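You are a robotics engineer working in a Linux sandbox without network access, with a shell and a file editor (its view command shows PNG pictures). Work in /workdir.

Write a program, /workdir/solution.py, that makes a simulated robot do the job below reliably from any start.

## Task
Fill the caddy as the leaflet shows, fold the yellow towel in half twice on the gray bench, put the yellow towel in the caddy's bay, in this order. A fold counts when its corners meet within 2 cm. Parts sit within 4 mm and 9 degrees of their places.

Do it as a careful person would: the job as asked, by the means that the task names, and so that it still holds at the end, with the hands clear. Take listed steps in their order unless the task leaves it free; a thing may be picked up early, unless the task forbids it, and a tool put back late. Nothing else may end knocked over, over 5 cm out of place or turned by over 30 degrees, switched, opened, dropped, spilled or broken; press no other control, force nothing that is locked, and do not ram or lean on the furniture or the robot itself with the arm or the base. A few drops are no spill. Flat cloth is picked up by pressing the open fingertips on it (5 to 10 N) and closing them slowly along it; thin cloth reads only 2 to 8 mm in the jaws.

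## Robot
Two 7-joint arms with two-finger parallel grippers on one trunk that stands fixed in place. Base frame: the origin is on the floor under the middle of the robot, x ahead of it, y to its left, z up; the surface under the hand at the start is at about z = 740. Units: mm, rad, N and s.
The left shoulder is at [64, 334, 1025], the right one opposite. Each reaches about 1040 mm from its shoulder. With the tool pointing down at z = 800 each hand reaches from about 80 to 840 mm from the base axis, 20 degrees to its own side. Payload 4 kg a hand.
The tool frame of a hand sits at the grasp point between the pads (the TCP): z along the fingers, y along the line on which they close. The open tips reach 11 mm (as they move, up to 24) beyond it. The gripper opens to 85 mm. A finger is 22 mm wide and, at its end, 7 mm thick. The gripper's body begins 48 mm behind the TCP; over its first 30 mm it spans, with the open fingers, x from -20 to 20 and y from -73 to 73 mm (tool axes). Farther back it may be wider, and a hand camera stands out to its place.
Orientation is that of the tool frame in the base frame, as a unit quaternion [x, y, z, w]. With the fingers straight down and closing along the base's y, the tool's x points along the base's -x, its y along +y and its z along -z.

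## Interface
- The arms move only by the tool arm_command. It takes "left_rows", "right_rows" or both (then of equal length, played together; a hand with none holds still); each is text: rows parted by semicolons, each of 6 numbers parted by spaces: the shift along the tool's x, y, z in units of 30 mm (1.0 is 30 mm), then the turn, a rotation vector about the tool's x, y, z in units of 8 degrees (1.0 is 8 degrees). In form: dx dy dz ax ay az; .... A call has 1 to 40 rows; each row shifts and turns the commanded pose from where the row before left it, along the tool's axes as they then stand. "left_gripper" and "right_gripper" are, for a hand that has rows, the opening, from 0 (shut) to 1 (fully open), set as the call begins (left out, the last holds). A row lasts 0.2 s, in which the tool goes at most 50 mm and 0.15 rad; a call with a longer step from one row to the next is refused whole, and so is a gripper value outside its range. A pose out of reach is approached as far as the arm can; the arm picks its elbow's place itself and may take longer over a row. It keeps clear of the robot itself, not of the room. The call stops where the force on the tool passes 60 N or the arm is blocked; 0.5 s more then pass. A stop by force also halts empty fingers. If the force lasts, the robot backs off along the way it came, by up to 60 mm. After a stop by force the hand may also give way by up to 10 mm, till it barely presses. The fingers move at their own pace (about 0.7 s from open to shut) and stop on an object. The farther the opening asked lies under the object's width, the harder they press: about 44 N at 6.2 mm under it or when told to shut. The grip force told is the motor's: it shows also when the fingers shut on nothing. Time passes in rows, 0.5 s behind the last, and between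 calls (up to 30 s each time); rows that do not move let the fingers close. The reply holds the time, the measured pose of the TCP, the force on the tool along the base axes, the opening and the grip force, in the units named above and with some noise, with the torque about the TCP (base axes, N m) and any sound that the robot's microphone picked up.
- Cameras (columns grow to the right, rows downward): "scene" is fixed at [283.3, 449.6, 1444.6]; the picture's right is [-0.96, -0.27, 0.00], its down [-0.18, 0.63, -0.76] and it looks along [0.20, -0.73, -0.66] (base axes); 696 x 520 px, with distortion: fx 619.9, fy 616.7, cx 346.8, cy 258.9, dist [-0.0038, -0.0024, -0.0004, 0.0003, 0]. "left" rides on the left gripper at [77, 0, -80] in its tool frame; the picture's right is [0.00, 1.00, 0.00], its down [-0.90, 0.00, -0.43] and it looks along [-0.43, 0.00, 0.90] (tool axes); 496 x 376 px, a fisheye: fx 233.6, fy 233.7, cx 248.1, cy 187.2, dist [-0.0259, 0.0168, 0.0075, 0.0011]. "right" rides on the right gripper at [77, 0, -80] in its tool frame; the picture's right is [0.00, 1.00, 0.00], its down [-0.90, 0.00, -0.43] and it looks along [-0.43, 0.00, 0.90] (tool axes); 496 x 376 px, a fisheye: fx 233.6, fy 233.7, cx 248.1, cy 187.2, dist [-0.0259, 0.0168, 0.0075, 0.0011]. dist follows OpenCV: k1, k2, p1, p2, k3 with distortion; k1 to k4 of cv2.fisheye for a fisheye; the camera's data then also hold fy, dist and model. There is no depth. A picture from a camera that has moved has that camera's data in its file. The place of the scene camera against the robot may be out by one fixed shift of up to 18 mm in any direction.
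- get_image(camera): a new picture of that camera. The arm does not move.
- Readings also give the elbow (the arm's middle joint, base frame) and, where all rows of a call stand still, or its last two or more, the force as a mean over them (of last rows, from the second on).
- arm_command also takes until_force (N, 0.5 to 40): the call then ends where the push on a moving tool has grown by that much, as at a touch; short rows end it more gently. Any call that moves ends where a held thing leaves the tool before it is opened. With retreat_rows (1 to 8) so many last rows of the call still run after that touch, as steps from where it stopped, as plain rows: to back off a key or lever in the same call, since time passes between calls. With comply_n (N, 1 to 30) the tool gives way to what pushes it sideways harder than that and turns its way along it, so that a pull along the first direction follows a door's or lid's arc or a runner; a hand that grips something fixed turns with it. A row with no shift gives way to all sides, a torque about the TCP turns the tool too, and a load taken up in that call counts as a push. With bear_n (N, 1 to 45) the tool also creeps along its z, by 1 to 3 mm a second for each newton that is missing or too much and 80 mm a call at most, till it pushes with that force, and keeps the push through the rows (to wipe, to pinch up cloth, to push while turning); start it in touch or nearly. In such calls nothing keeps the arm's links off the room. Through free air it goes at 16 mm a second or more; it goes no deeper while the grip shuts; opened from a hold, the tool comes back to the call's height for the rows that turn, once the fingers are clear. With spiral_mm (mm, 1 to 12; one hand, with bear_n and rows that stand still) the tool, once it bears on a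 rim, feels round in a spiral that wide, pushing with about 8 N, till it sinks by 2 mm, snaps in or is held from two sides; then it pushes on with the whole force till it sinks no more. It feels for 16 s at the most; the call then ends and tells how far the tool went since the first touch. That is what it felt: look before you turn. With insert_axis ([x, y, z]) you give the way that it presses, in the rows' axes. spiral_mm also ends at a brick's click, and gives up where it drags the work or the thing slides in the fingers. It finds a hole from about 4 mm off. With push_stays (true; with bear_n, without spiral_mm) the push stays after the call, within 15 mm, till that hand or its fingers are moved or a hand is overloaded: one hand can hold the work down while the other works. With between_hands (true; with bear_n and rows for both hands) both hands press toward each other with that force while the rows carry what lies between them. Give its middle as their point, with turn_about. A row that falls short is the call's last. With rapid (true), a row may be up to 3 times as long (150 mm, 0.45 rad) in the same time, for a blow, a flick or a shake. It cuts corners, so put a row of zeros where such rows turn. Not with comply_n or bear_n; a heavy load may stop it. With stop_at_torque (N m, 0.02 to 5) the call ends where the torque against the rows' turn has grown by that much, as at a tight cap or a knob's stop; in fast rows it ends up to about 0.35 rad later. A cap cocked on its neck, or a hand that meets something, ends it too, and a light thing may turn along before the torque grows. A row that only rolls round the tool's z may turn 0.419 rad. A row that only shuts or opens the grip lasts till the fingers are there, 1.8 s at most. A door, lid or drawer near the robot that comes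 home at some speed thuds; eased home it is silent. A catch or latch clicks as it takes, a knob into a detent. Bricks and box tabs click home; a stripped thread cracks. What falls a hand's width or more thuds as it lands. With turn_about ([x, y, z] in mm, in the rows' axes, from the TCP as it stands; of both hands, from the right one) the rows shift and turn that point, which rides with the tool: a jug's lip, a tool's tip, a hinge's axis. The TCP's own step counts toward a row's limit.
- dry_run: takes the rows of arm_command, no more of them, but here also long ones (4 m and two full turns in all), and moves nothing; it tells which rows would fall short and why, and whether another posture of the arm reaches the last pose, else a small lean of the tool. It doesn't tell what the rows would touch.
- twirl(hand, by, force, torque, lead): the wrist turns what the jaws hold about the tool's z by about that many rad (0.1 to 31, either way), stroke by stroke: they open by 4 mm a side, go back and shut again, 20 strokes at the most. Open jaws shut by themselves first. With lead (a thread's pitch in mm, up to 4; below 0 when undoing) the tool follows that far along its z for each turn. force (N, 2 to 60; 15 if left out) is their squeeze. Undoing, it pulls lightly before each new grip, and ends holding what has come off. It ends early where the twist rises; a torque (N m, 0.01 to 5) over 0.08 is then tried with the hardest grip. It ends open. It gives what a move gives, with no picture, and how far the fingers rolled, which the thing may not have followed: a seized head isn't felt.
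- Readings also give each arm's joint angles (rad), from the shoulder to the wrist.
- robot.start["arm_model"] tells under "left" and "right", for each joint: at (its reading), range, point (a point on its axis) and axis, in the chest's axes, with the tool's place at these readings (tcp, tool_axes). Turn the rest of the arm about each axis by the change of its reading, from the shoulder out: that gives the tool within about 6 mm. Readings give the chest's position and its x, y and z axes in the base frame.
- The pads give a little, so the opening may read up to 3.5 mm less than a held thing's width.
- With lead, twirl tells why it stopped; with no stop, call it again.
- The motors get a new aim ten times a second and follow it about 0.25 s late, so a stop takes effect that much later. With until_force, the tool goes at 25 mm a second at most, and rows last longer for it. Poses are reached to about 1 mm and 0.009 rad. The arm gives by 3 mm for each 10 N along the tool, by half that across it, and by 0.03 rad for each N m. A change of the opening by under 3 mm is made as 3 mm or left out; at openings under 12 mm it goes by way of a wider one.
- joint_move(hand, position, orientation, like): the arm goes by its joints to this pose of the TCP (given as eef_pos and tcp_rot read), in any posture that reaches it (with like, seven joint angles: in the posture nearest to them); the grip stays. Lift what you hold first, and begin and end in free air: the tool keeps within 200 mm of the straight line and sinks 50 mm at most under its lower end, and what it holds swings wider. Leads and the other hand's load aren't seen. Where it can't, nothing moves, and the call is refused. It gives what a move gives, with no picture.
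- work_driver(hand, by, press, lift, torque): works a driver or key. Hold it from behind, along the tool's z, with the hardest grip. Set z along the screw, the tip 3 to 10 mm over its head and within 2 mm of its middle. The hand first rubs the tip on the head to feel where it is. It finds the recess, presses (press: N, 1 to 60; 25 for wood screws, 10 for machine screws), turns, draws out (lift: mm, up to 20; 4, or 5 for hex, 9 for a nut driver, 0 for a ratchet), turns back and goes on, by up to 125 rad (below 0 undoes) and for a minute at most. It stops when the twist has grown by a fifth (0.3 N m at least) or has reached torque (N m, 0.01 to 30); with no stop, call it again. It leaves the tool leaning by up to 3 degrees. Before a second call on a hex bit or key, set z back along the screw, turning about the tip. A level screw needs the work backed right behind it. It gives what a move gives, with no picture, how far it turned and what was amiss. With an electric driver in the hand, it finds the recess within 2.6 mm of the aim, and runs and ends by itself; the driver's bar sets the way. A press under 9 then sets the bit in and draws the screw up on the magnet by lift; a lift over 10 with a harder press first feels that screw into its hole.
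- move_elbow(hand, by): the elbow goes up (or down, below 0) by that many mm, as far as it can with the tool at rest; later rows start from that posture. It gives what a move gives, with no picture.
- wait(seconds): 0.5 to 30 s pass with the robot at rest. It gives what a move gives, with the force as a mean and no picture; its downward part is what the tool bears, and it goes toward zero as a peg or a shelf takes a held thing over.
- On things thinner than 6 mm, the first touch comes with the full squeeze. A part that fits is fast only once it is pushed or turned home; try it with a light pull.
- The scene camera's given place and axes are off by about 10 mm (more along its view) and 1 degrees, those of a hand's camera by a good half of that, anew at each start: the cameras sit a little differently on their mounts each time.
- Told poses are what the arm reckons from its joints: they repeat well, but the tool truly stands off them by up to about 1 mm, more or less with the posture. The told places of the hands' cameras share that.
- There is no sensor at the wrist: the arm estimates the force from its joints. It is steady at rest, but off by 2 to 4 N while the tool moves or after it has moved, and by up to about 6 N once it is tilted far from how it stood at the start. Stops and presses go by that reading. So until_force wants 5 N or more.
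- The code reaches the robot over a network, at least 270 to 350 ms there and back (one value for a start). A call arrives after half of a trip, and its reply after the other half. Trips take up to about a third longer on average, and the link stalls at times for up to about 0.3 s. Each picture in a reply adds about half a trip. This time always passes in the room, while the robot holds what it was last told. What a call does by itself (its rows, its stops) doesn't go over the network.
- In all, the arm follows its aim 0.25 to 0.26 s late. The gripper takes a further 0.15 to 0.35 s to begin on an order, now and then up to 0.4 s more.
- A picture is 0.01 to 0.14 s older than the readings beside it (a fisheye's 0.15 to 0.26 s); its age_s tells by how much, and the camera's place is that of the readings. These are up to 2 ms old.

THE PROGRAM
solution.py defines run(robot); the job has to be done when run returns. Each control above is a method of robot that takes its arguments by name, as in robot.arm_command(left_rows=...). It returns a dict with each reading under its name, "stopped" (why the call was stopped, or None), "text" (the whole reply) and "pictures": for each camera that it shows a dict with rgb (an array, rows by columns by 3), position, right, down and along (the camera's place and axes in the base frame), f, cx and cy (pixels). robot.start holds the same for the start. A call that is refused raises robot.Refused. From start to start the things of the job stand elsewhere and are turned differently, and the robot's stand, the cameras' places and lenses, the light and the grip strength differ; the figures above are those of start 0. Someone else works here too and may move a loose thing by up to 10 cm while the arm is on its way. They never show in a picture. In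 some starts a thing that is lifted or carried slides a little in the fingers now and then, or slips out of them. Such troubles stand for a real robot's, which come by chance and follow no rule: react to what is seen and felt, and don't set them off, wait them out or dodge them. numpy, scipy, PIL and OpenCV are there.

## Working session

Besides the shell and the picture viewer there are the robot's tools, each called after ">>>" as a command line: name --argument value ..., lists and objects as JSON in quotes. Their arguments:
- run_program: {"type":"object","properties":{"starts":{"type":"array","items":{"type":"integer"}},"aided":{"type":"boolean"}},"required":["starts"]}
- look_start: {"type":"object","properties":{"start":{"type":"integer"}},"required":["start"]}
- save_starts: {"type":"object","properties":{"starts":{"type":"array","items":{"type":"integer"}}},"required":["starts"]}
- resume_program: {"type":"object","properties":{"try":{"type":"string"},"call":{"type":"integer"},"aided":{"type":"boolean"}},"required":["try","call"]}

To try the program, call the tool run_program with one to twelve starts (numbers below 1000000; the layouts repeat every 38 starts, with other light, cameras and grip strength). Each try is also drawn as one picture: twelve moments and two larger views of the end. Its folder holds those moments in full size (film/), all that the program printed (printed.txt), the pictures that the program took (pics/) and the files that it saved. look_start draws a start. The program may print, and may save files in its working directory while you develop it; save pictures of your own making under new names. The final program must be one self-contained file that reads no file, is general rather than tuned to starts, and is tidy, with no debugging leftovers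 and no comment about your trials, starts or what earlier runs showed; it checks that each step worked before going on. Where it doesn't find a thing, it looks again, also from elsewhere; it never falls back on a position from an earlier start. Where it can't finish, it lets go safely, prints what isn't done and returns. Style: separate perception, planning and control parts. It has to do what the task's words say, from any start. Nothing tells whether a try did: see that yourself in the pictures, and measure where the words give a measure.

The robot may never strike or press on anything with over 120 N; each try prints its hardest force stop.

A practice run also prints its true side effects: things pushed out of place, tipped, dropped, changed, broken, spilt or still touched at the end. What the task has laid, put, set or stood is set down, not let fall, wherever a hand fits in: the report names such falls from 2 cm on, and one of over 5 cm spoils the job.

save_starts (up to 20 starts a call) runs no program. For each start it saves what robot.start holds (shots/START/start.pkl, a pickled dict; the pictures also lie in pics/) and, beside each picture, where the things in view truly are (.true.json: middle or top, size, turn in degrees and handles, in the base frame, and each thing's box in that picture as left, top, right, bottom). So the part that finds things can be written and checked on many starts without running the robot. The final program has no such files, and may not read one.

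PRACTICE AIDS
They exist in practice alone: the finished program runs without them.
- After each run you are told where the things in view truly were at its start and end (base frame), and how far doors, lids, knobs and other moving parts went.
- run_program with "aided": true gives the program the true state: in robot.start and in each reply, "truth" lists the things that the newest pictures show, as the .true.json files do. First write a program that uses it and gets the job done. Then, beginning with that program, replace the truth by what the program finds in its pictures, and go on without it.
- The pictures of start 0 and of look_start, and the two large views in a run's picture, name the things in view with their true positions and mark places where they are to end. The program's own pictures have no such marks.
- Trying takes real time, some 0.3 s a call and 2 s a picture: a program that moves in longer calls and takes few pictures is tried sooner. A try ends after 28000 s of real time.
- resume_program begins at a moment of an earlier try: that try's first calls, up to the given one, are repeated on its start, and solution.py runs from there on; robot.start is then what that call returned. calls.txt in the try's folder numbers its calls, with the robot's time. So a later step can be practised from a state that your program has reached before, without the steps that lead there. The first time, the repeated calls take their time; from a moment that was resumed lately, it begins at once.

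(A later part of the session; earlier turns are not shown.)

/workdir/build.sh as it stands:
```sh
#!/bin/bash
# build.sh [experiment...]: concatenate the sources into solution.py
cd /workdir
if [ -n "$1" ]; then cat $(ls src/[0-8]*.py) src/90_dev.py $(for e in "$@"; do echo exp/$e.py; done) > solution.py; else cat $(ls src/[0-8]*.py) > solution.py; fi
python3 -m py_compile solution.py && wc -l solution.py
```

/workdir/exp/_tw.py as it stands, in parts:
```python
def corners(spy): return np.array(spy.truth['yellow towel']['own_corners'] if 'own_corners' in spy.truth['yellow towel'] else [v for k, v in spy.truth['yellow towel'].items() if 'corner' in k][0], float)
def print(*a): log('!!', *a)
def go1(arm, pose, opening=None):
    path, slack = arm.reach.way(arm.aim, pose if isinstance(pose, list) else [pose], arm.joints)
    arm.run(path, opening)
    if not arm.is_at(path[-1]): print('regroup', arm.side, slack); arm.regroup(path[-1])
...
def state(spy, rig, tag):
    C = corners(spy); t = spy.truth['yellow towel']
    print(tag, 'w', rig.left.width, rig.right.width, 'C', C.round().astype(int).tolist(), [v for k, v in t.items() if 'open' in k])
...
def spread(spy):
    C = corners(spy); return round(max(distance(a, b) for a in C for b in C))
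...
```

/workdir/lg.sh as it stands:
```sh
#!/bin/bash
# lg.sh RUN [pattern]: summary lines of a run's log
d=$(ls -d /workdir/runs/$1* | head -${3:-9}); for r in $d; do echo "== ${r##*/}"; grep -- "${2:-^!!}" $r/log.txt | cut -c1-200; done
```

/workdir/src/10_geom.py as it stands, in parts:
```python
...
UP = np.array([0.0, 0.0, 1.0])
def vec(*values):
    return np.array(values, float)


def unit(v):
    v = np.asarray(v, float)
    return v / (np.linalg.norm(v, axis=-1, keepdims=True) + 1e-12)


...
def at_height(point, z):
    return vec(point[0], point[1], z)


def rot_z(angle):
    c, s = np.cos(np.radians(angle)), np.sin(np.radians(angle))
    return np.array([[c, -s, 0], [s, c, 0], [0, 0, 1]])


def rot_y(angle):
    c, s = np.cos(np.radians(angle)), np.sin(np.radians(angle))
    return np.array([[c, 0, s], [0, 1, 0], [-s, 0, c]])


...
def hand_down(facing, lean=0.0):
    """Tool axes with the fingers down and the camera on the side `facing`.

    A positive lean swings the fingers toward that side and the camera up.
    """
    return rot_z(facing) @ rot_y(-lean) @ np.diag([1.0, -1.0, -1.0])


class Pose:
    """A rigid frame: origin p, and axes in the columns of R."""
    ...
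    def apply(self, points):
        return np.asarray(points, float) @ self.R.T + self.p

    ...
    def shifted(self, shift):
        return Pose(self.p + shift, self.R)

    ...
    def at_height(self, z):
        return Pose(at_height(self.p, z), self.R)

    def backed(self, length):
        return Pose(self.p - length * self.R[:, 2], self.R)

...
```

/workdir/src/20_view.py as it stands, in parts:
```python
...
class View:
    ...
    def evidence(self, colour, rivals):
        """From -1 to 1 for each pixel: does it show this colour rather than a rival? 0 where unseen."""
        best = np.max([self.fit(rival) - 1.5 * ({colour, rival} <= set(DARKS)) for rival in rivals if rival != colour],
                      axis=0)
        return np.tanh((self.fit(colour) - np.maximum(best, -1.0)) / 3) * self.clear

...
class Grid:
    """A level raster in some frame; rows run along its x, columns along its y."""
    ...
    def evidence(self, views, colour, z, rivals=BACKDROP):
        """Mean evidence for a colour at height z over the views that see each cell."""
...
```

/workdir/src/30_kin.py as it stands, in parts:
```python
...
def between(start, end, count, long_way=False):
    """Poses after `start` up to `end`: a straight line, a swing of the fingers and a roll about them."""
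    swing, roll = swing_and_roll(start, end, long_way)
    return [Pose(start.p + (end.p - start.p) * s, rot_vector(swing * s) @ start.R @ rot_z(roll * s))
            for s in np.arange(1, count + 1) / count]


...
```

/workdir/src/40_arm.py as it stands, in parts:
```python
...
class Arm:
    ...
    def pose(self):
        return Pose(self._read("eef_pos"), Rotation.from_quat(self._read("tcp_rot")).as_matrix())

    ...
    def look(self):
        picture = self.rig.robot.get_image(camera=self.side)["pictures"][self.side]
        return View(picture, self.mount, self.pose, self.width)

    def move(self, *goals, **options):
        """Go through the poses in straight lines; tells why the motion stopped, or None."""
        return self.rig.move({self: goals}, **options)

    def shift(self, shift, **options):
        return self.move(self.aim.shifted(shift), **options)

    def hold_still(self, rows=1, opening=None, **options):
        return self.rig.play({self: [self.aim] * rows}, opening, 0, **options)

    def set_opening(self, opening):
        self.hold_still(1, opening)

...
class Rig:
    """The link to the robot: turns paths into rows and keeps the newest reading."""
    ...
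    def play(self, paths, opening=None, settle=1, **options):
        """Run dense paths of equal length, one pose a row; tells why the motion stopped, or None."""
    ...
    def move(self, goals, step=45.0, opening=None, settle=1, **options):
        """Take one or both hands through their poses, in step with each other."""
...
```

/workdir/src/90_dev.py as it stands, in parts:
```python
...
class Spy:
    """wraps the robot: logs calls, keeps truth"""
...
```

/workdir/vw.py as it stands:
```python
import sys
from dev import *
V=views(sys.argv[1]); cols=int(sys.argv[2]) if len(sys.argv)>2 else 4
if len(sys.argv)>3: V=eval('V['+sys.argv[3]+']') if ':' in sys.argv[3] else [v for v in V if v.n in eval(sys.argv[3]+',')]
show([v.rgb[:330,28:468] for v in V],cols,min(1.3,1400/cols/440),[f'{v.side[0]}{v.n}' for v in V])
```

View /workdir/tmp/m.png

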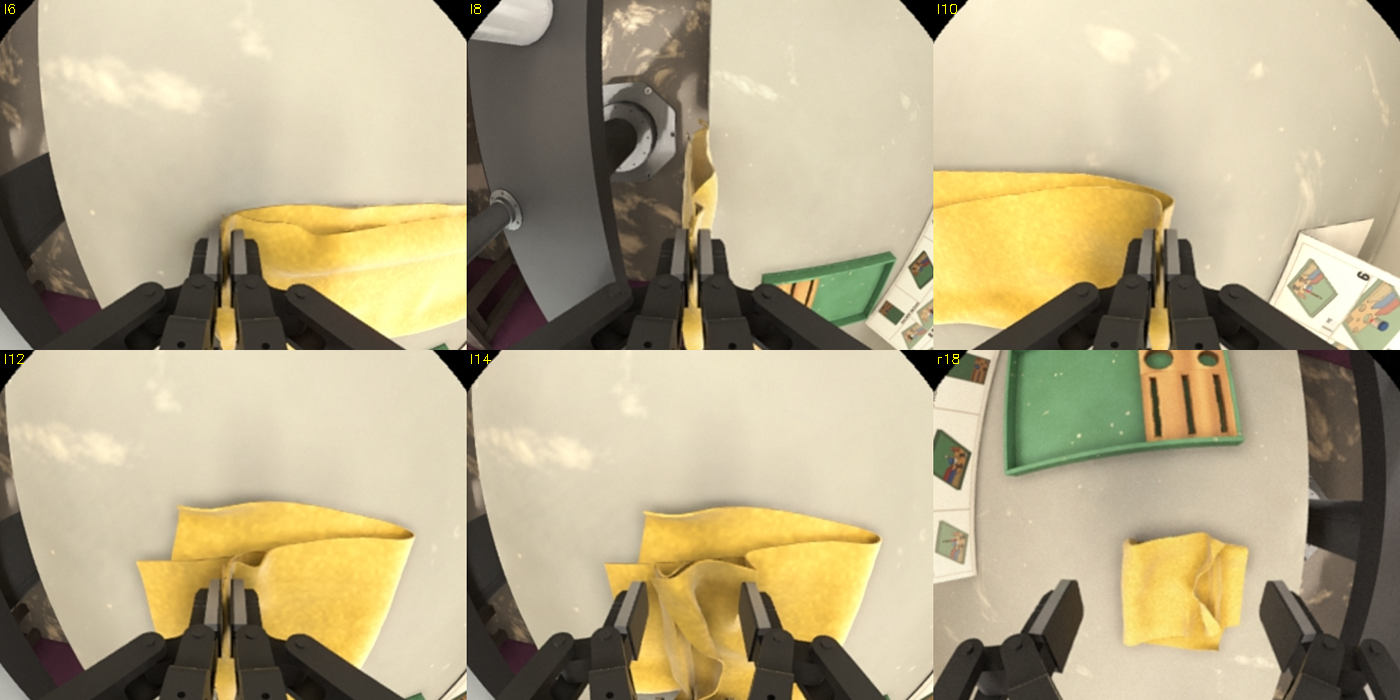

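```bash
cd /workdir; cat > exp/t11.py <<'E'
def run(robot):
    spy = Spy(robot); rig = Rig(spy); L, R = rig.left, rig.right; X = vec(1, 0, 0)
    R.mount = np.array(MOUNT); v = R.look(); cad = Pose([610, -217, 740], rot_z(6))
    g = Grid(350, 700, -80, 200, 1.0); m = g.evidence([v], 'yellow', 746) > 0
    ys = g.y[m]; yc = (ys.min() + ys.max()) / 2; xe = g.x[m & (np.abs(g.y - yc) < 12)].max(); print('crease', xe, yc)
    op = 50
    H = lambda p, z, f, lean=0: Pose(at_height(p, z), rot_z(f) @ rot_y(-lean) @ hand_down(90)).backed(24)
    p = vec(xe + 4 - op / 2, yc, 0)
    go1(R, H(p, 850, 0), op); R.move(H(p, 750, 0), step=25); R.hold_still(6, bear_n=10)
    rig.play({R: between(R.aim, R.aim.shifted(-0.5 * (op - 4) * X), 11)}, 0, 1, bear_n=10); R.look(); state(spy, rig, 'pinched')
    p = R.pose.p; B = lambda y: cad.apply(vec(55, y, 0))
    R.move(H(p + 15 * X, 775, 0), H(p + [60, -10, 0], 785, -25), H(B(190), 795, -70), H(B(130), 800, -84), step=15, opening=0); R.look(); state(spy, rig, 'at rim')
    R.move(H(B(50), 795, -84), H(B(0), 780, -84), H(B(-45), 756, -84), step=15, settle=2); R.look(); state(spy, rig, 'in')
    R.set_opening(op); R.shift(40 * UP, step=10); R.move(H(B(0), 930, -84), opening=85); R.look(); state(spy, rig, 'end'); print('spread', spread(spy))
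MOUNT = [0.0] * 6
E
./build.sh _tw t11
```

```text
2053 solution.py
```

>>> resume_program --try "031_start7" --call 93 --aided true

```text
start 7: the program ran to its end; ended at 255 s after 14 calls; force stops 0; side effects: none; picture: runs/033_start7/film.png
truly, at the start (base frame, mm): green caddy middle [610.0, -217.0, 755.0], turned -84.0 degrees; bamboo rib middle [623.0, -454.0, 776.0], turned -87.0 degrees; blue rib middle [666.0, -452.0, 776.0], turned -87.0 degrees; red rib middle [580.0, -456.0, 776.0], turned -87.0 degrees; slip jar middle [785.0, -543.0, 765.0], turned -40.0 degrees; texture roller middle [496.0, -630.0, 773.0], turned 53.0 degrees; round stamp middle [565.0, -584.0, 766.0], turned 108.0 degrees; square stamp middle [616.0, -376.0, 775.0], turned -11.0 degrees; slip brush middle [388.0, -425.0, 819.0], turned -87.0 degrees; yellow towel middle [596.0, 51.0, 758.0], its own corners [[558.0, 61.0, 743.0], [508.0, 123.0, 764.0], [673.0, 19.0, 741.0], [651.0, -46.0, 748.0]], 24% lying open; gray bench top [735.0, -170.0, 740.0], turned -90.0 degrees; caddy's bay top [664.0, -211.0, 746.0], turned -84.0 degrees; drying board middle [525.0, -459.0, 754.0], turned -87.0 degrees
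truly, at the end (base frame, mm): green caddy middle [610.0, -217.0, 755.0], turned -84.0 degrees; bamboo rib middle [623.0, -454.0, 776.0], turned -87.0 degrees; blue rib middle [666.0, -452.0, 776.0], turned -87.0 degrees; red rib middle [580.0, -456.0, 776.0], turned -87.0 degrees; slip jar middle [785.0, -543.0, 765.0], turned -40.0 degrees; texture roller middle [496.0, -630.0, 773.0], turned 53.0 degrees; round stamp middle [565.0, -584.0, 766.0], turned 108.0 degrees; square stamp middle [616.0, -376.0, 775.0], turned -11.0 degrees; slip brush middle [388.0, -425.0, 819.0], turned -87.0 degrees; yellow towel middle [662.0, -197.0, 751.0], its own corners [[729.0, -135.0, 748.0], [698.0, -115.0, 759.0], [691.0, -107.0, 782.0], [706.0, -108.0, 770.0]], 28% lying open; gray bench top [735.0, -170.0, 740.0], turned -90.0 degrees; caddy's bay top [664.0, -211.0, 746.0], turned -84.0 degrees; throwing kit leaflet middle [927.0, -164.0, 873.0], turned -96.0 degrees; drying board middle [525.0, -459.0, 754.0], turned -87.0 degrees
```

```bash
cd /workdir; ./lg.sh 033; python3 vw.py 033_start7 4 '-4:'; tail -1 runs/033_start7/calls.txt
```

```text
== 033_start7
!! crease 568.0 48.5
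!! pinched w 15.6 4.0 C [[428, 130, 748], [423, 135, 746], [408, 132, 744], [428, 141, 751]] [0.24]
!! at rim w 15.6 3.6 C [[684, 31, 745], [654, 47, 747], [644, 69, 745], [662, 56, 752]] [0.25]
!! in w 15.6 3.6 C [[729, -135, 747], [698, -116, 759], [691, -107, 782], [706, -108, 771]] [0.27]
!! end w 15.6 84.7 C [[729, -135, 748], [698, -115, 759], [691, -107, 782], [706, -108, 770]] [0.28]
!! spread 58
107 254.7 s get_image
```

View /workdir/tmp/m.png

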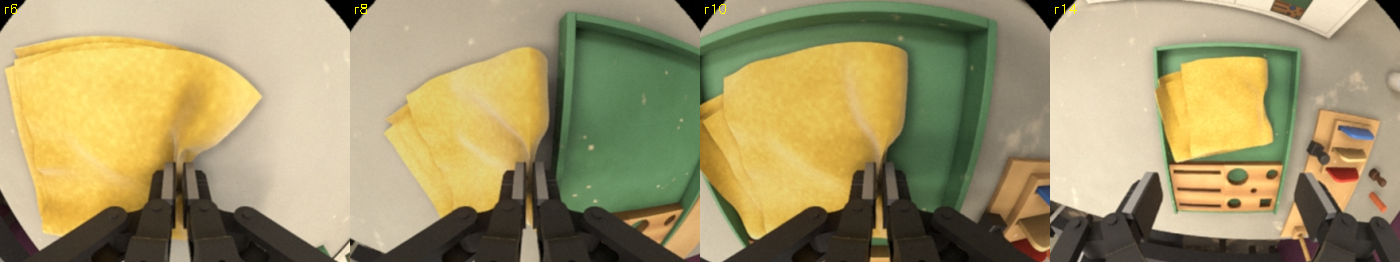

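```bash
cd /workdir; cat > exp/t11.py <<'E'
def run(robot):
    spy = Spy(robot); rig = Rig(spy); L, R = rig.left, rig.right; X = vec(1, 0, 0)
    v = R.look(); cad = Pose([610, -217, 740], rot_z(6))
    xe, yc = 569, 58
    op = 85
    def rel(tag):
        C = corners(spy); t = R.pose; f = unit(at_height(t.R[:, 1], 0)); print(tag, R.width, (np.c_[(C - t.p) @ f, (C - t.p) @ np.cross(UP, f), C[:, 2]]).round().astype(int).tolist(), spread(spy))
    H = lambda p, z, f, lean=0: Pose(at_height(p, z), rot_z(f) @ rot_y(-lean) @ hand_down(90)).backed(24)
    p = vec(xe + 4 - op / 2, yc, 0)
    go1(R, H(p, 850, 0), op); R.move(H(p, 740, 0), step=25); R.hold_still(6, bear_n=10); rel('down')
    rig.play({R: between(R.aim, R.aim.shifted(-0.5 * (op - 4) * X), 18)}, 0, 1, bear_n=10); R.look(); rel('pinched')
    p = R.pose.p; B = lambda y: cad.apply(vec(55, y, 0))
    R.move(H(p + 15 * X, 752, 0), step=10, opening=0); rel('up')
    R.move(H(p + [80, 10, 0], 752, -20), H(p + [130, 0, 0], 752, -55), H(B(235), 752, -84), step=12); R.look(); rel('turned')
    R.move(H(B(205), 790, -84), H(B(130), 795, -84), step=15); R.look(); rel('at rim')
    R.move(H(B(60), 790, -84), H(B(30), 775, -84), H(B(-12), 756, -84), step=15, settle=2); R.look(); rel('in')
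    R.set_opening(op); R.shift(40 * UP, step=10); R.look(); R.move(H(B(0), 930, -84), opening=85); R.look(); rel('end')
E
./build.sh _tw t11
```

```text
2055 solution.py
```

>>> resume_program --try "031_start7" --call 93 --aided true

```text
start 7: the program ran to its end; ended at 261 s after 18 calls; force stops 0; side effects: none; picture: runs/034_start7/film.png
truly, at the start (base frame, mm): green caddy middle [610.0, -217.0, 755.0], turned -84.0 degrees; bamboo rib middle [623.0, -454.0, 776.0], turned -87.0 degrees; blue rib middle [666.0, -452.0, 776.0], turned -87.0 degrees; red rib middle [580.0, -456.0, 776.0], turned -87.0 degrees; slip jar middle [785.0, -543.0, 765.0], turned -40.0 degrees; texture roller middle [496.0, -630.0, 773.0], turned 53.0 degrees; round stamp middle [565.0, -584.0, 766.0], turned 108.0 degrees; square stamp middle [616.0, -376.0, 775.0], turned -11.0 degrees; slip brush middle [388.0, -425.0, 819.0], turned -87.0 degrees; yellow towel middle [596.0, 51.0, 758.0], its own corners [[558.0, 61.0, 743.0], [508.0, 123.0, 764.0], [673.0, 19.0, 741.0], [651.0, -46.0, 748.0]], 24% lying open; gray bench top [735.0, -170.0, 740.0], turned -90.0 degrees; caddy's bay top [664.0, -211.0, 746.0], turned -84.0 degrees; drying board middle [525.0, -459.0, 754.0], turned -87.0 degrees
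truly, at the end (base frame, mm): green caddy middle [610.0, -217.0, 755.0], turned -84.0 degrees; bamboo rib middle [623.0, -454.0, 776.0], turned -87.0 degrees; blue rib middle [666.0, -452.0, 776.0], turned -87.0 degrees; red rib middle [580.0, -456.0, 776.0], turned -87.0 degrees; slip jar middle [785.0, -543.0, 765.0], turned -40.0 degrees; texture roller middle [496.0, -630.0, 773.0], turned 53.0 degrees; round stamp middle [565.0, -584.0, 766.0], turned 108.0 degrees; square stamp middle [616.0, -376.0, 775.0], turned -11.0 degrees; slip brush middle [388.0, -425.0, 819.0], turned -87.0 degrees; yellow towel middle [667.0, -206.0, 755.0], its own corners [[723.0, -142.0, 755.0], [724.0, -132.0, 754.0], [718.0, -116.0, 753.0], [724.0, -121.0, 753.0]], 23% lying open; gray bench top [735.0, -170.0, 740.0], turned -90.0 degrees; caddy's bay top [664.0, -211.0, 746.0], turned -84.0 degrees; throwing kit leaflet middle [927.0, -164.0, 873.0], turned -96.0 degrees; drying board middle [525.0, -459.0, 754.0], turned -87.0 degrees
```

```bash
cd /workdir; ./lg.sh 034; python3 vw.py 034_start7 3 '-6:'; tail -1 runs/034_start7/calls.txt
```

```text
== 034_start7
!! down 85.7 [[-108, 66, 748], [-110, 68, 746], [-124, 63, 742], [-103, 74, 752]] 25
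!! pinched 6.1 [[-66, 65, 750], [-77, 72, 746], [-91, 67, 742], [-70, 79, 750]] 26
!! up 5.1 [[-70, 62, 748], [-81, 70, 746], [-97, 69, 744], [-76, 79, 752]] 28
!! turned 5.1 [[-75, 57, 748], [-84, 63, 748], [-100, 60, 746], [-89, 69, 748]] 25
!! at rim 5.1 [[-51, 61, 747], [-57, 68, 747], [-72, 65, 744], [-60, 74, 745]] 21
!! in 5.1 [[-71, 63, 755], [-82, 66, 754], [-99, 63, 753], [-92, 68, 753]] 27
!! end 84.7 [[-62, 65, 755], [-72, 67, 754], [-89, 63, 753], [-83, 68, 753]] 27
111 260.9 s get_image
```

View /workdir/tmp/m.png

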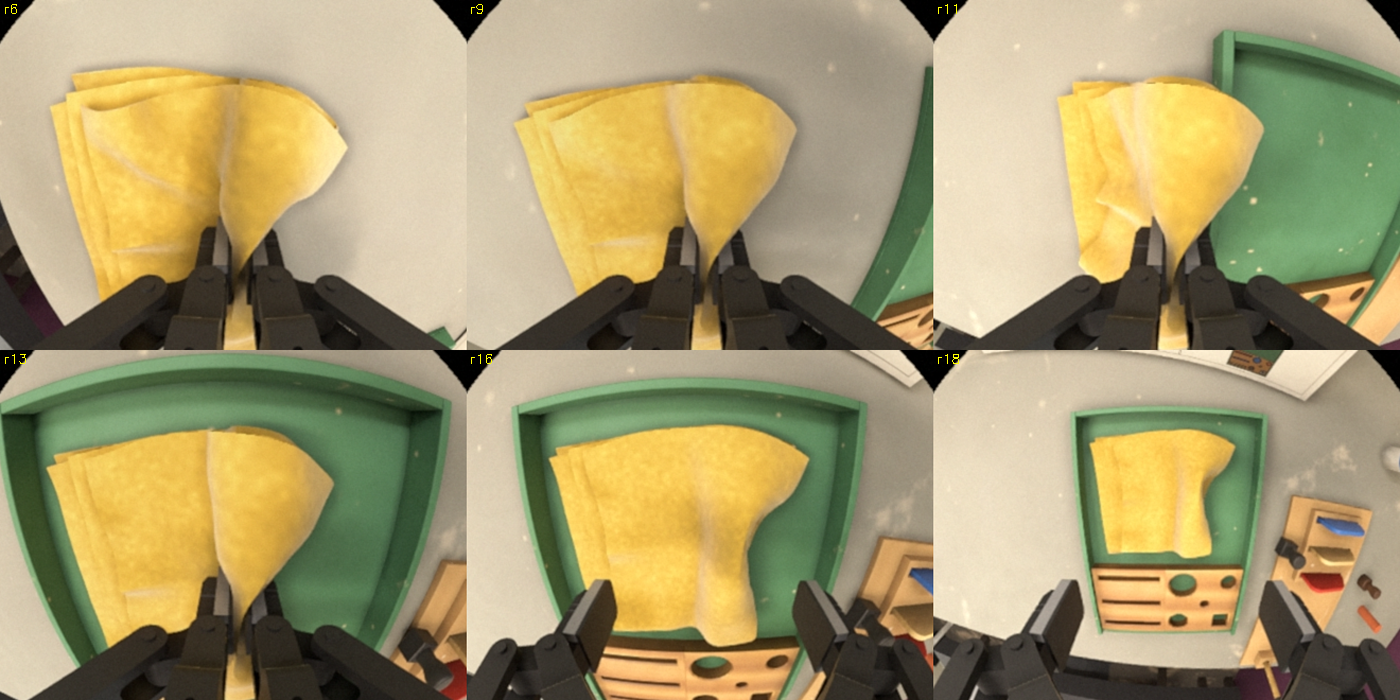

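```bash
cd /workdir; grep -h "^L \|^vertex\|^pinch" runs/009_start7/printed.txt runs/009_start7/log.txt 2>/dev/null | head -14; grep -n "def vantage" -A32 src/34_grips.py; grep -n "def beside" -A12 src/34_grips.py; grep -n "^def \|^class " src/22_furniture.py src/24_parts.py; grep -n "def find_bench" -A22 src/22_furniture.py
```

```text
vertex [564. 126.] 92.78773509782205 [-1.  0.]
pinch right 2.1 41.3
L 255.88303968805747
L 245.88303968805747 [ 1.7 -1.   0.8] 2.5 2.1
L 255.88303968805747 [ 0.   0.5 -0.7] 2.5 2.1
L 265.88303968805747 [-0.6  0.5 -1.2] 2.5 2.1
L 275.88303968805747 [ 0.5 -0.2  1. ] 2.5 2.1
L 285.88303968805747 [-1.2 -5.1  4.3] 2.5 2.1
L 295.88303968805747 [  2.2 -10.5   1.6] 2.5 2.1
135:def vantage(reach, relief, point, camera, now, facing=None):
136-    """A tool pose with the camera at or near a place from which it sees a point well, or None."""
137-    inward = unit(at_height(reach.shoulder - camera, 0))
138-    poses, costs = [], []
139-    for pull, turn, lean in itertools.product((0, 60, 130, 220), range(-180, 180, 15), range(0, 61, 10)):
140-        R, place = hand_down(turn, lean), camera + pull * inward
141-        aim = np.degrees(np.arccos(np.clip(R @ CAMERA_AIM @ unit(point - place), -1, 1)))
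142-        if aim < 24:
143-            poses.append(Pose(place - R @ CAMERA_AT, R))
144-            costs.append(pull / 30 + (aim / 16) ** 2 + (0 if facing is None else abs(wrap(turn - facing)) / 15))
145-    cost, q = posture_cost(reach, poses)
146-    cost = cost + costs + 0.3 * np.abs(q - now)[:, 4:].sum(axis=1)
147-    cost[relief.rise(poses, np.vstack(hand_points(FULL_OPENING)))[-1] > -20] = np.inf
148-    return poses[cost.argmin()] if np.isfinite(cost.min()) else None
149-
150-
151-def beside(reach, pose, length):
152-    """A tool pose moved along the jaws' line, to the side that suits the arm."""
153-    poses = [pose.shifted(side * length * unit(at_height(pose.R[:, 1], 0))) for side in (1, -1)]
154-    return poses[posture_cost(reach, poses)[0].argmin()]
155-
156-
157-def hole_targets(scene, part):
158-    hole, turns = scene.hole(part), part.turns or 24
159-    return [(hole @ Pose(np.zeros(3), rot_z(360 * k / turns)), 0.0) for k in range(turns)]
160-
161-
162-def aside_targets(reach, scene, part, tilt):
163-    """Poses of a part standing (tilt 0) or lying on free spots, each with the cost of taking it up again."""
164-    targets = []
165-    for spot, yaw in itertools.product(Relief(scene, without=part).free_spots(scene), range(0, 360, 30)):
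166-        pose = resting(part, rot_z(yaw) @ rot_y(tilt), spot, spot[2])
167-        hands = [hand_down(yaw + 180, 40), hand_down(yaw, -35)] if tilt else [hand_down(yaw + 90), hand_down(yaw - 90)]
151:def beside(reach, pose, length):
152-    """A tool pose moved along the jaws' line, to the side that suits the arm."""
153-    poses = [pose.shifted(side * length * unit(at_height(pose.R[:, 1], 0))) for side in (1, -1)]
154-    return poses[posture_cost(reach, poses)[0].argmin()]
155-
156-
157-def hole_targets(scene, part):
158-    hole, turns = scene.hole(part), part.turns or 24
159-    return [(hole @ Pose(np.zeros(3), rot_z(360 * k / turns)), 0.0) for k in range(turns)]
160-
161-
162-def aside_targets(reach, scene, part, tilt):
163-    """Poses of a part standing (tilt 0) or lying on free spots, each with the cost of taking it up again."""
src/22_furniture.py:5:def room_grid():
src/22_furniture.py:9:def match_shape(grid, layers, templates, radius, turn=4):
src/22_furniture.py:28:def find_caddy(views):
src/22_furniture.py:42:def insert_edges(parts):
src/22_furniture.py:67:def peak_offsets(strength, offsets, choice):
src/22_furniture.py:75:def trace_insert(view, caddy, edges, reach, hidden=None):
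src/22_furniture.py:91:def insert_misses(view, caddy, edges, trace):
src/22_furniture.py:97:def slid(frame, change):
src/22_furniture.py:101:def align_insert(view, caddy, parts, reach=30):
src/22_furniture.py:123:def calibrate(near, far, caddy, parts, mount):
src/22_furniture.py:150:def track_caddy(view, caddy, parts, hidden, reaches=(4.0, 2.5, 1.75)):
src/22_furniture.py:163:def find_board(views, caddy):
src/22_furniture.py:188:def descend(cost, steps, evaluations=120):
src/22_furniture.py:195:def find_bench(views):
src/22_furniture.py:212:def leaflet_face(up, left):
src/22_furniture.py:218:def find_leaflet(views, caddy):
src/24_parts.py:13:class Sight:
src/24_parts.py:117:def nudged(part, pose, change):
src/24_parts.py:122:def turning_ways(part, pose, point, turns):
src/24_parts.py:127:def track(sights, pose, ways=ANY_WAY, floor=0.0, reaches=COARSE):
src/24_parts.py:155:def colour_match(sights, pose, floor=0.0):
src/24_parts.py:161:def likeness(sights, pose, floor=0.0):
src/24_parts.py:173:def tilt_of(pose):
src/24_parts.py:177:def reversed_pose(part, pose):
src/24_parts.py:182:def resting(part, R, middle, level):
src/24_parts.py:187:def settled(part, pose, levels):
src/24_parts.py:207:class Finding:
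src/24_parts.py:219:def refine(sights, pose, levels):
src/24_parts.py:232:def attitudes(part):
src/24_parts.py:243:def likely_spots(sights, colour, grid, allowed, size, count=3):
src/24_parts.py:262:def guesses_at(sights, spot, anchor, level, count=4):
src/24_parts.py:277:def search(sights, grid, allowed, levels):
src/24_parts.py:289:def differ(part, a, b):
195:def find_bench(views):
196-    """The bench top as (x0, x1, y0, y1), from its front and right edges."""
197-    grid, top = room_grid(), 0.0
198-    for view in views:
199-        tone, pixels = view.tone, view.project(grid.points(BENCH_Z))
200-        lit = np.where((tone[..., 2] > -0.4) & (tone[..., 1] - tone[..., 0] < 0.9), 1, -1)
201-        top = top + sample(np.float32(lit) * view.clear, pixels)
202-    top = np.sign(top)
203-
204-    def rise(profile):
205-        window = np.r_[np.ones(12), -np.ones(12)]
206-        return int(np.convolve(profile, window, "same")[12:len(profile) // 2].argmax()) + 12
207-
208-    corner = grid.place(rise(top[:, 90:230].mean(axis=1)) + 1.5, rise(top[80:170].mean(axis=0)) + 1.5)
209-    return corner[0], corner[0] + BENCH_SIZE[0], corner[1], corner[1] + BENCH_SIZE[1]
210-
211-
212-def leaflet_face(up, left):
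213-    """Points on the printed face in the leaflet's frame, from mm up the slope and left of its middle."""
214-    slope = unit(vec(2 * LEAFLET_HALF[0], 0, LEAFLET_HEIGHT))
215-    return vec(0, 0, LEAFLET_HEIGHT / 2) + np.multiply.outer(up, slope) + np.multiply.outer(left, vec(0, 1, 0))
216-
217-
```

```bash
cd /workdir && wc -l src/*.py exp/*.py && cat src/00_head.py src/10_geom.py src/15_models.py
```

```text
    10 src/00_head.py
   106 src/10_geom.py
   136 src/15_models.py
   176 src/20_view.py
   235 src/22_furniture.py
   293 src/24_parts.py
   189 src/26_scene.py
   106 src/30_kin.py
   102 src/32_room.py
   182 src/34_grips.py
   155 src/40_arm.py
   109 src/42_survey.py
   163 src/44_pack.py
    33 src/90_dev.py
    43 exp/_tw.py
    22 exp/data1.py
    36 exp/fill.py
    15 exp/prof.py
    15 exp/steps.py
    25 exp/t1.py
    23 exp/t10.py
    17 exp/t11.py
    23 exp/t2.py
    17 exp/t3.py
    16 exp/t4.py
    13 exp/t5.py
    14 exp/t6.py
    12 exp/t7.py
    15 exp/t8.py
    13 exp/t9.py
  2314 total
"""Fill the caddy, fold the yellow towel twice on the bench and lay it in the caddy's bay."""
import itertools
from dataclasses import dataclass, replace
from functools import lru_cache, partial

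import cv2
import numpy as np
from scipy.optimize import least_squares, minimize
from scipy.spatial.transform import Rotation

# ============================================================================
# Geometry helpers (mm; angles in degrees unless they are joint angles)
# ============================================================================

UP = np.array([0.0, 0.0, 1.0])


def vec(*values):
    return np.array(values, float)


def unit(v):
    v = np.asarray(v, float)
    return v / (np.linalg.norm(v, axis=-1, keepdims=True) + 1e-12)


def distance(a, b):
    return float(np.linalg.norm(np.subtract(a, b)))


def wrap(angle, period=360.0):
    return (angle + period / 2) % period - period / 2


def bearing(v):
    return float(np.degrees(np.arctan2(v[1], v[0])))


def heading(angle):
    return vec(np.cos(np.radians(angle)), np.sin(np.radians(angle)), 0.0)


def at_height(point, z):
    return vec(point[0], point[1], z)


def rot_z(angle):
    c, s = np.cos(np.radians(angle)), np.sin(np.radians(angle))
    return np.array([[c, -s, 0], [s, c, 0], [0, 0, 1]])


def rot_y(angle):
    c, s = np.cos(np.radians(angle)), np.sin(np.radians(angle))
    return np.array([[c, 0, s], [0, 1, 0], [-s, 0, c]])


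def rot_x(angle):
    c, s = np.cos(np.radians(angle)), np.sin(np.radians(angle))
    return np.array([[1, 0, 0], [0, c, -s], [0, s, c]])


def rot_vector(v):
    """Rotation matrix of a rotation vector in rad."""
    return cv2.Rodrigues(np.asarray(v, float))[0]


def swing_between(a, b):
    """The shortest rotation vector that turns one unit vector into another."""
    axis = np.cross(a, b)
    return unit(axis) * np.arctan2(np.linalg.norm(axis), a @ b)


def hand_down(facing, lean=0.0):
    """Tool axes with the fingers down and the camera on the side `facing`.

    A positive lean swings the fingers toward that side and the camera up.
    """
    return rot_z(facing) @ rot_y(-lean) @ np.diag([1.0, -1.0, -1.0])


class Pose:
    """A rigid frame: origin p, and axes in the columns of R."""

    def __init__(self, p, R=None):
        self.p = np.array(p, float)
        self.R = np.eye(3) if R is None else np.array(R, float)

    def __matmul__(self, other):
        return Pose(self.p + self.R @ other.p, self.R @ other.R)

    def inverse(self):
        return Pose(-self.R.T @ self.p, self.R.T)

    def apply(self, points):
        return np.asarray(points, float) @ self.R.T + self.p

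    def local(self, points):
        return (np.asarray(points, float) - self.p) @ self.R

    def shifted(self, shift):
        return Pose(self.p + shift, self.R)

    def turned(self, R, about):
        return Pose(about + R @ (self.p - about), R @ self.R)

    def at_height(self, z):
        return Pose(at_height(self.p, z), self.R)

    def backed(self, length):
        return Pose(self.p - length * self.R[:, 2], self.R)

    @property
    def yaw(self):
        return bearing(self.R[:, 0])


# ============================================================================
# Models: the shapes of the things and of the hand
# ============================================================================

BENCH_Z = 740.0
BENCH_SIZE = (780.0, 1380.0)
WALL_TOP = 1500.0
SAFE_Z = 1040.0                # at this height a hand may swing freely
HANDY_PLACE = vec(520, -500)   # where the right hand works most freely

# The caddy's frame stands on the bench in its middle; x points from the insert to the bay.
CADDY_HALF = (156.0, 106.0)
WALL = 6.0
RIM_Z, INSERT_Z, FLOOR_Z = BENCH_Z + 30, BENCH_Z + 20.5, BENCH_Z + 6
INSERT_END = -40.0
BAY_MIDDLE = vec(55, 0, 0)

# The drying board's frame stands on the bench in its middle; x points to the rack of ribs.
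BOARD_HALF = (165.0, 80.0)
BOARD_Z, RACK_Z = BENCH_Z + 9, BENCH_Z + 29
RACK = (38.0, 158.0, -50.0, 50.0)
BRUSH_BLOCK = (-150.0, -120.0, 25.0, 55.0)

# The leaflet's frame stands on the bench under its middle; x points away from the reader.
LEAFLET_HALF = (97.0, 210.0)
LEAFLET_HEIGHT = 265.0

BLADE_LENGTH = 80.0
FULL_OPENING = 85.0
CAMERA_AT = vec(77, 0, -80)
CAMERA_AIM = unit(vec(-0.3, 0, 0.95))  # a line of sight well clear of the fingers


def turned(*profile):
    """Vertices of a round convex piece from (radius, height) pairs."""
    angles = np.linspace(0, 2 * np.pi, 24, endpoint=False)
    return np.vstack([np.c_[r * np.cos(angles), r * np.sin(angles), np.full(24, z)] for r, z in profile])


def box_corners(x0, x1, y0, y1, z0, z1):
    return np.array(list(itertools.product((x0, x1), (y0, y1), (z0, z1))), float)


def rib_blade():
    outline = ((-40, 0), (-40, 21), (-28, 39), (-19, 48.5), (-11, 50.5), (28, 54.5), (34, 53.7),
               (38, 51), (40, 46), (40, 21), (40, 0))
    return np.array([(x, y, z) for y, z in outline for x in (-3, 3)], float)


@dataclass(frozen=True, eq=False)
class Part:
    """A part of the kit. Its frame stands in the middle of its foot, turned like the caddy's."""
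    name: str
    pieces: tuple      # convex pieces as (vertices, colour)
    hole: tuple        # x, y and the half sizes of its hole in the caddy's frame
    turns: int         # how many ways round it fits its hole; 0 if it is round
    holds: tuple       # heights at which the pads may hold it, and its width there; the best first
    lying: float       # tilt of its axis when it lies on its side
    stand: tuple = ()  # x, y of its stand on the drying board

    @property
    def vertices(self):
        return np.vstack([vertices for vertices, _ in self.pieces])

    @property
    def height(self):
        return float(self.vertices[:, 2].max())

    @property
    def middle(self):
        return vec(0, 0, self.height / 2)

    @property
    def mark(self):
        """The colour by which it is best found."""
        return next(colour for _, colour in self.pieces if colour != "white")

    @property
    def is_blade(self):
        return self.turns == 1

    @property
    def is_reversible(self):
        return len(self.pieces) == 1 and not self.turns

    def has_flats(self, height):
        return self.turns == 4 and height < self.pieces[0][0][:, 2].max()

    def shapes(self, pose):
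        return [pose.apply(vertices) for vertices, _ in self.pieces]


def rib(colour, slot, stand):
    return Part(f"{colour} rib", ((rib_blade(), colour),), (slot, 50.2, 4, 41), 1, ((37, 6),), 90, (stand, 0))


def knob(colour):
    return (turned((7.5, 20), (7, 33)), colour), (turned((7, 33), (9.6, 41), (9.6, 48), (8, 52)), colour)


# The leaflet's steps, in its order.
KIT = (
    rib("red", -54.5, 55), rib("blue", -94.3, 141), rib("bamboo", -134.2, 98),
    Part("slip jar", ((turned((18, 0), (18, 40)), "white"), (turned((18.5, 40), (18.5, 50)), "blue")),
         (-64.6, -20.8, 19, 19), 0, ((34, 37), (41, 37), (15, 36)), 89.3),
    Part("texture roller", ((turned((9.8, 0), (9.8, 66)), "orange"),),
         (-59.7, -82.6, 11, 11), 0, ((44, 20), (54, 20), (33, 20)), 90),
    Part("round stamp", ((turned((13, 0), (13, 20)), "brown"), *knob("brown")),
         (-128.5, -16.7, 14, 14), 0, ((39, 20), (44, 20), (10, 26)), 96.9),
    Part("square stamp", ((box_corners(-11, 11, -11, 11, 0, 20), "black"), *knob("black")),
         (-128.4, -79.6, 12, 12), 4, ((39, 20), (44, 20), (10, 22)), 92.9),
    Part("slip brush", ((turned((5, 0), (5, 103)), "bamboo"), (turned((5.4, 103), (5.4, 112)), "black"),
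                        (turned((5, 112), (6, 120), (4, 131), (0.5, 140)), "white")),
         (-95.6, -52.7, 6, 6), 0, ((88, 11), (96, 11), (60, 11), (25, 11)), 89.5, (-135, 40)),
)


def fingertip_reach(opening):
    """How far the fingertips stand beyond the TCP."""
    return float(np.sqrt(57.15 ** 2 - (opening / 2 - 5.5) ** 2) - 32.8)


def hand_boxes(opening):
    """The hand as boxes (x0, x1, y0, y1, z0, z1) in the tool frame; the two pads come first."""
    gap, tip = opening / 2, fingertip_reach(opening)
    finger = [(-11, 11, gap, gap + 7, tip - 38, tip),
              (-7.5, 7.5, gap + 7, gap + 13.5, tip - 38, tip - 6),
              (-19, 19, gap, gap + 34, tip - 54, tip - 38),
              (-19, 19, min(gap, 22), min(gap + 54, 73), -100, tip - 54)]
    boxes = [box for x0, x1, y0, y1, z0, z1 in finger
             for box in ((x0, x1, y0, y1, z0, z1), (x0, x1, -y1, -y0, z0, z1))]
    return np.array(boxes + [(-19, 19, -45, 45, -100, -48), (-58, -30, -19, 19, -120, -80),
                             (35, 98, -17, 17, -125, -84), (30, 80, -48, 48, -175, -136),
                             (-36, 36, -38, 38, -260, -98), (-48, 48, -48, 48, -360, -260)], float)
```

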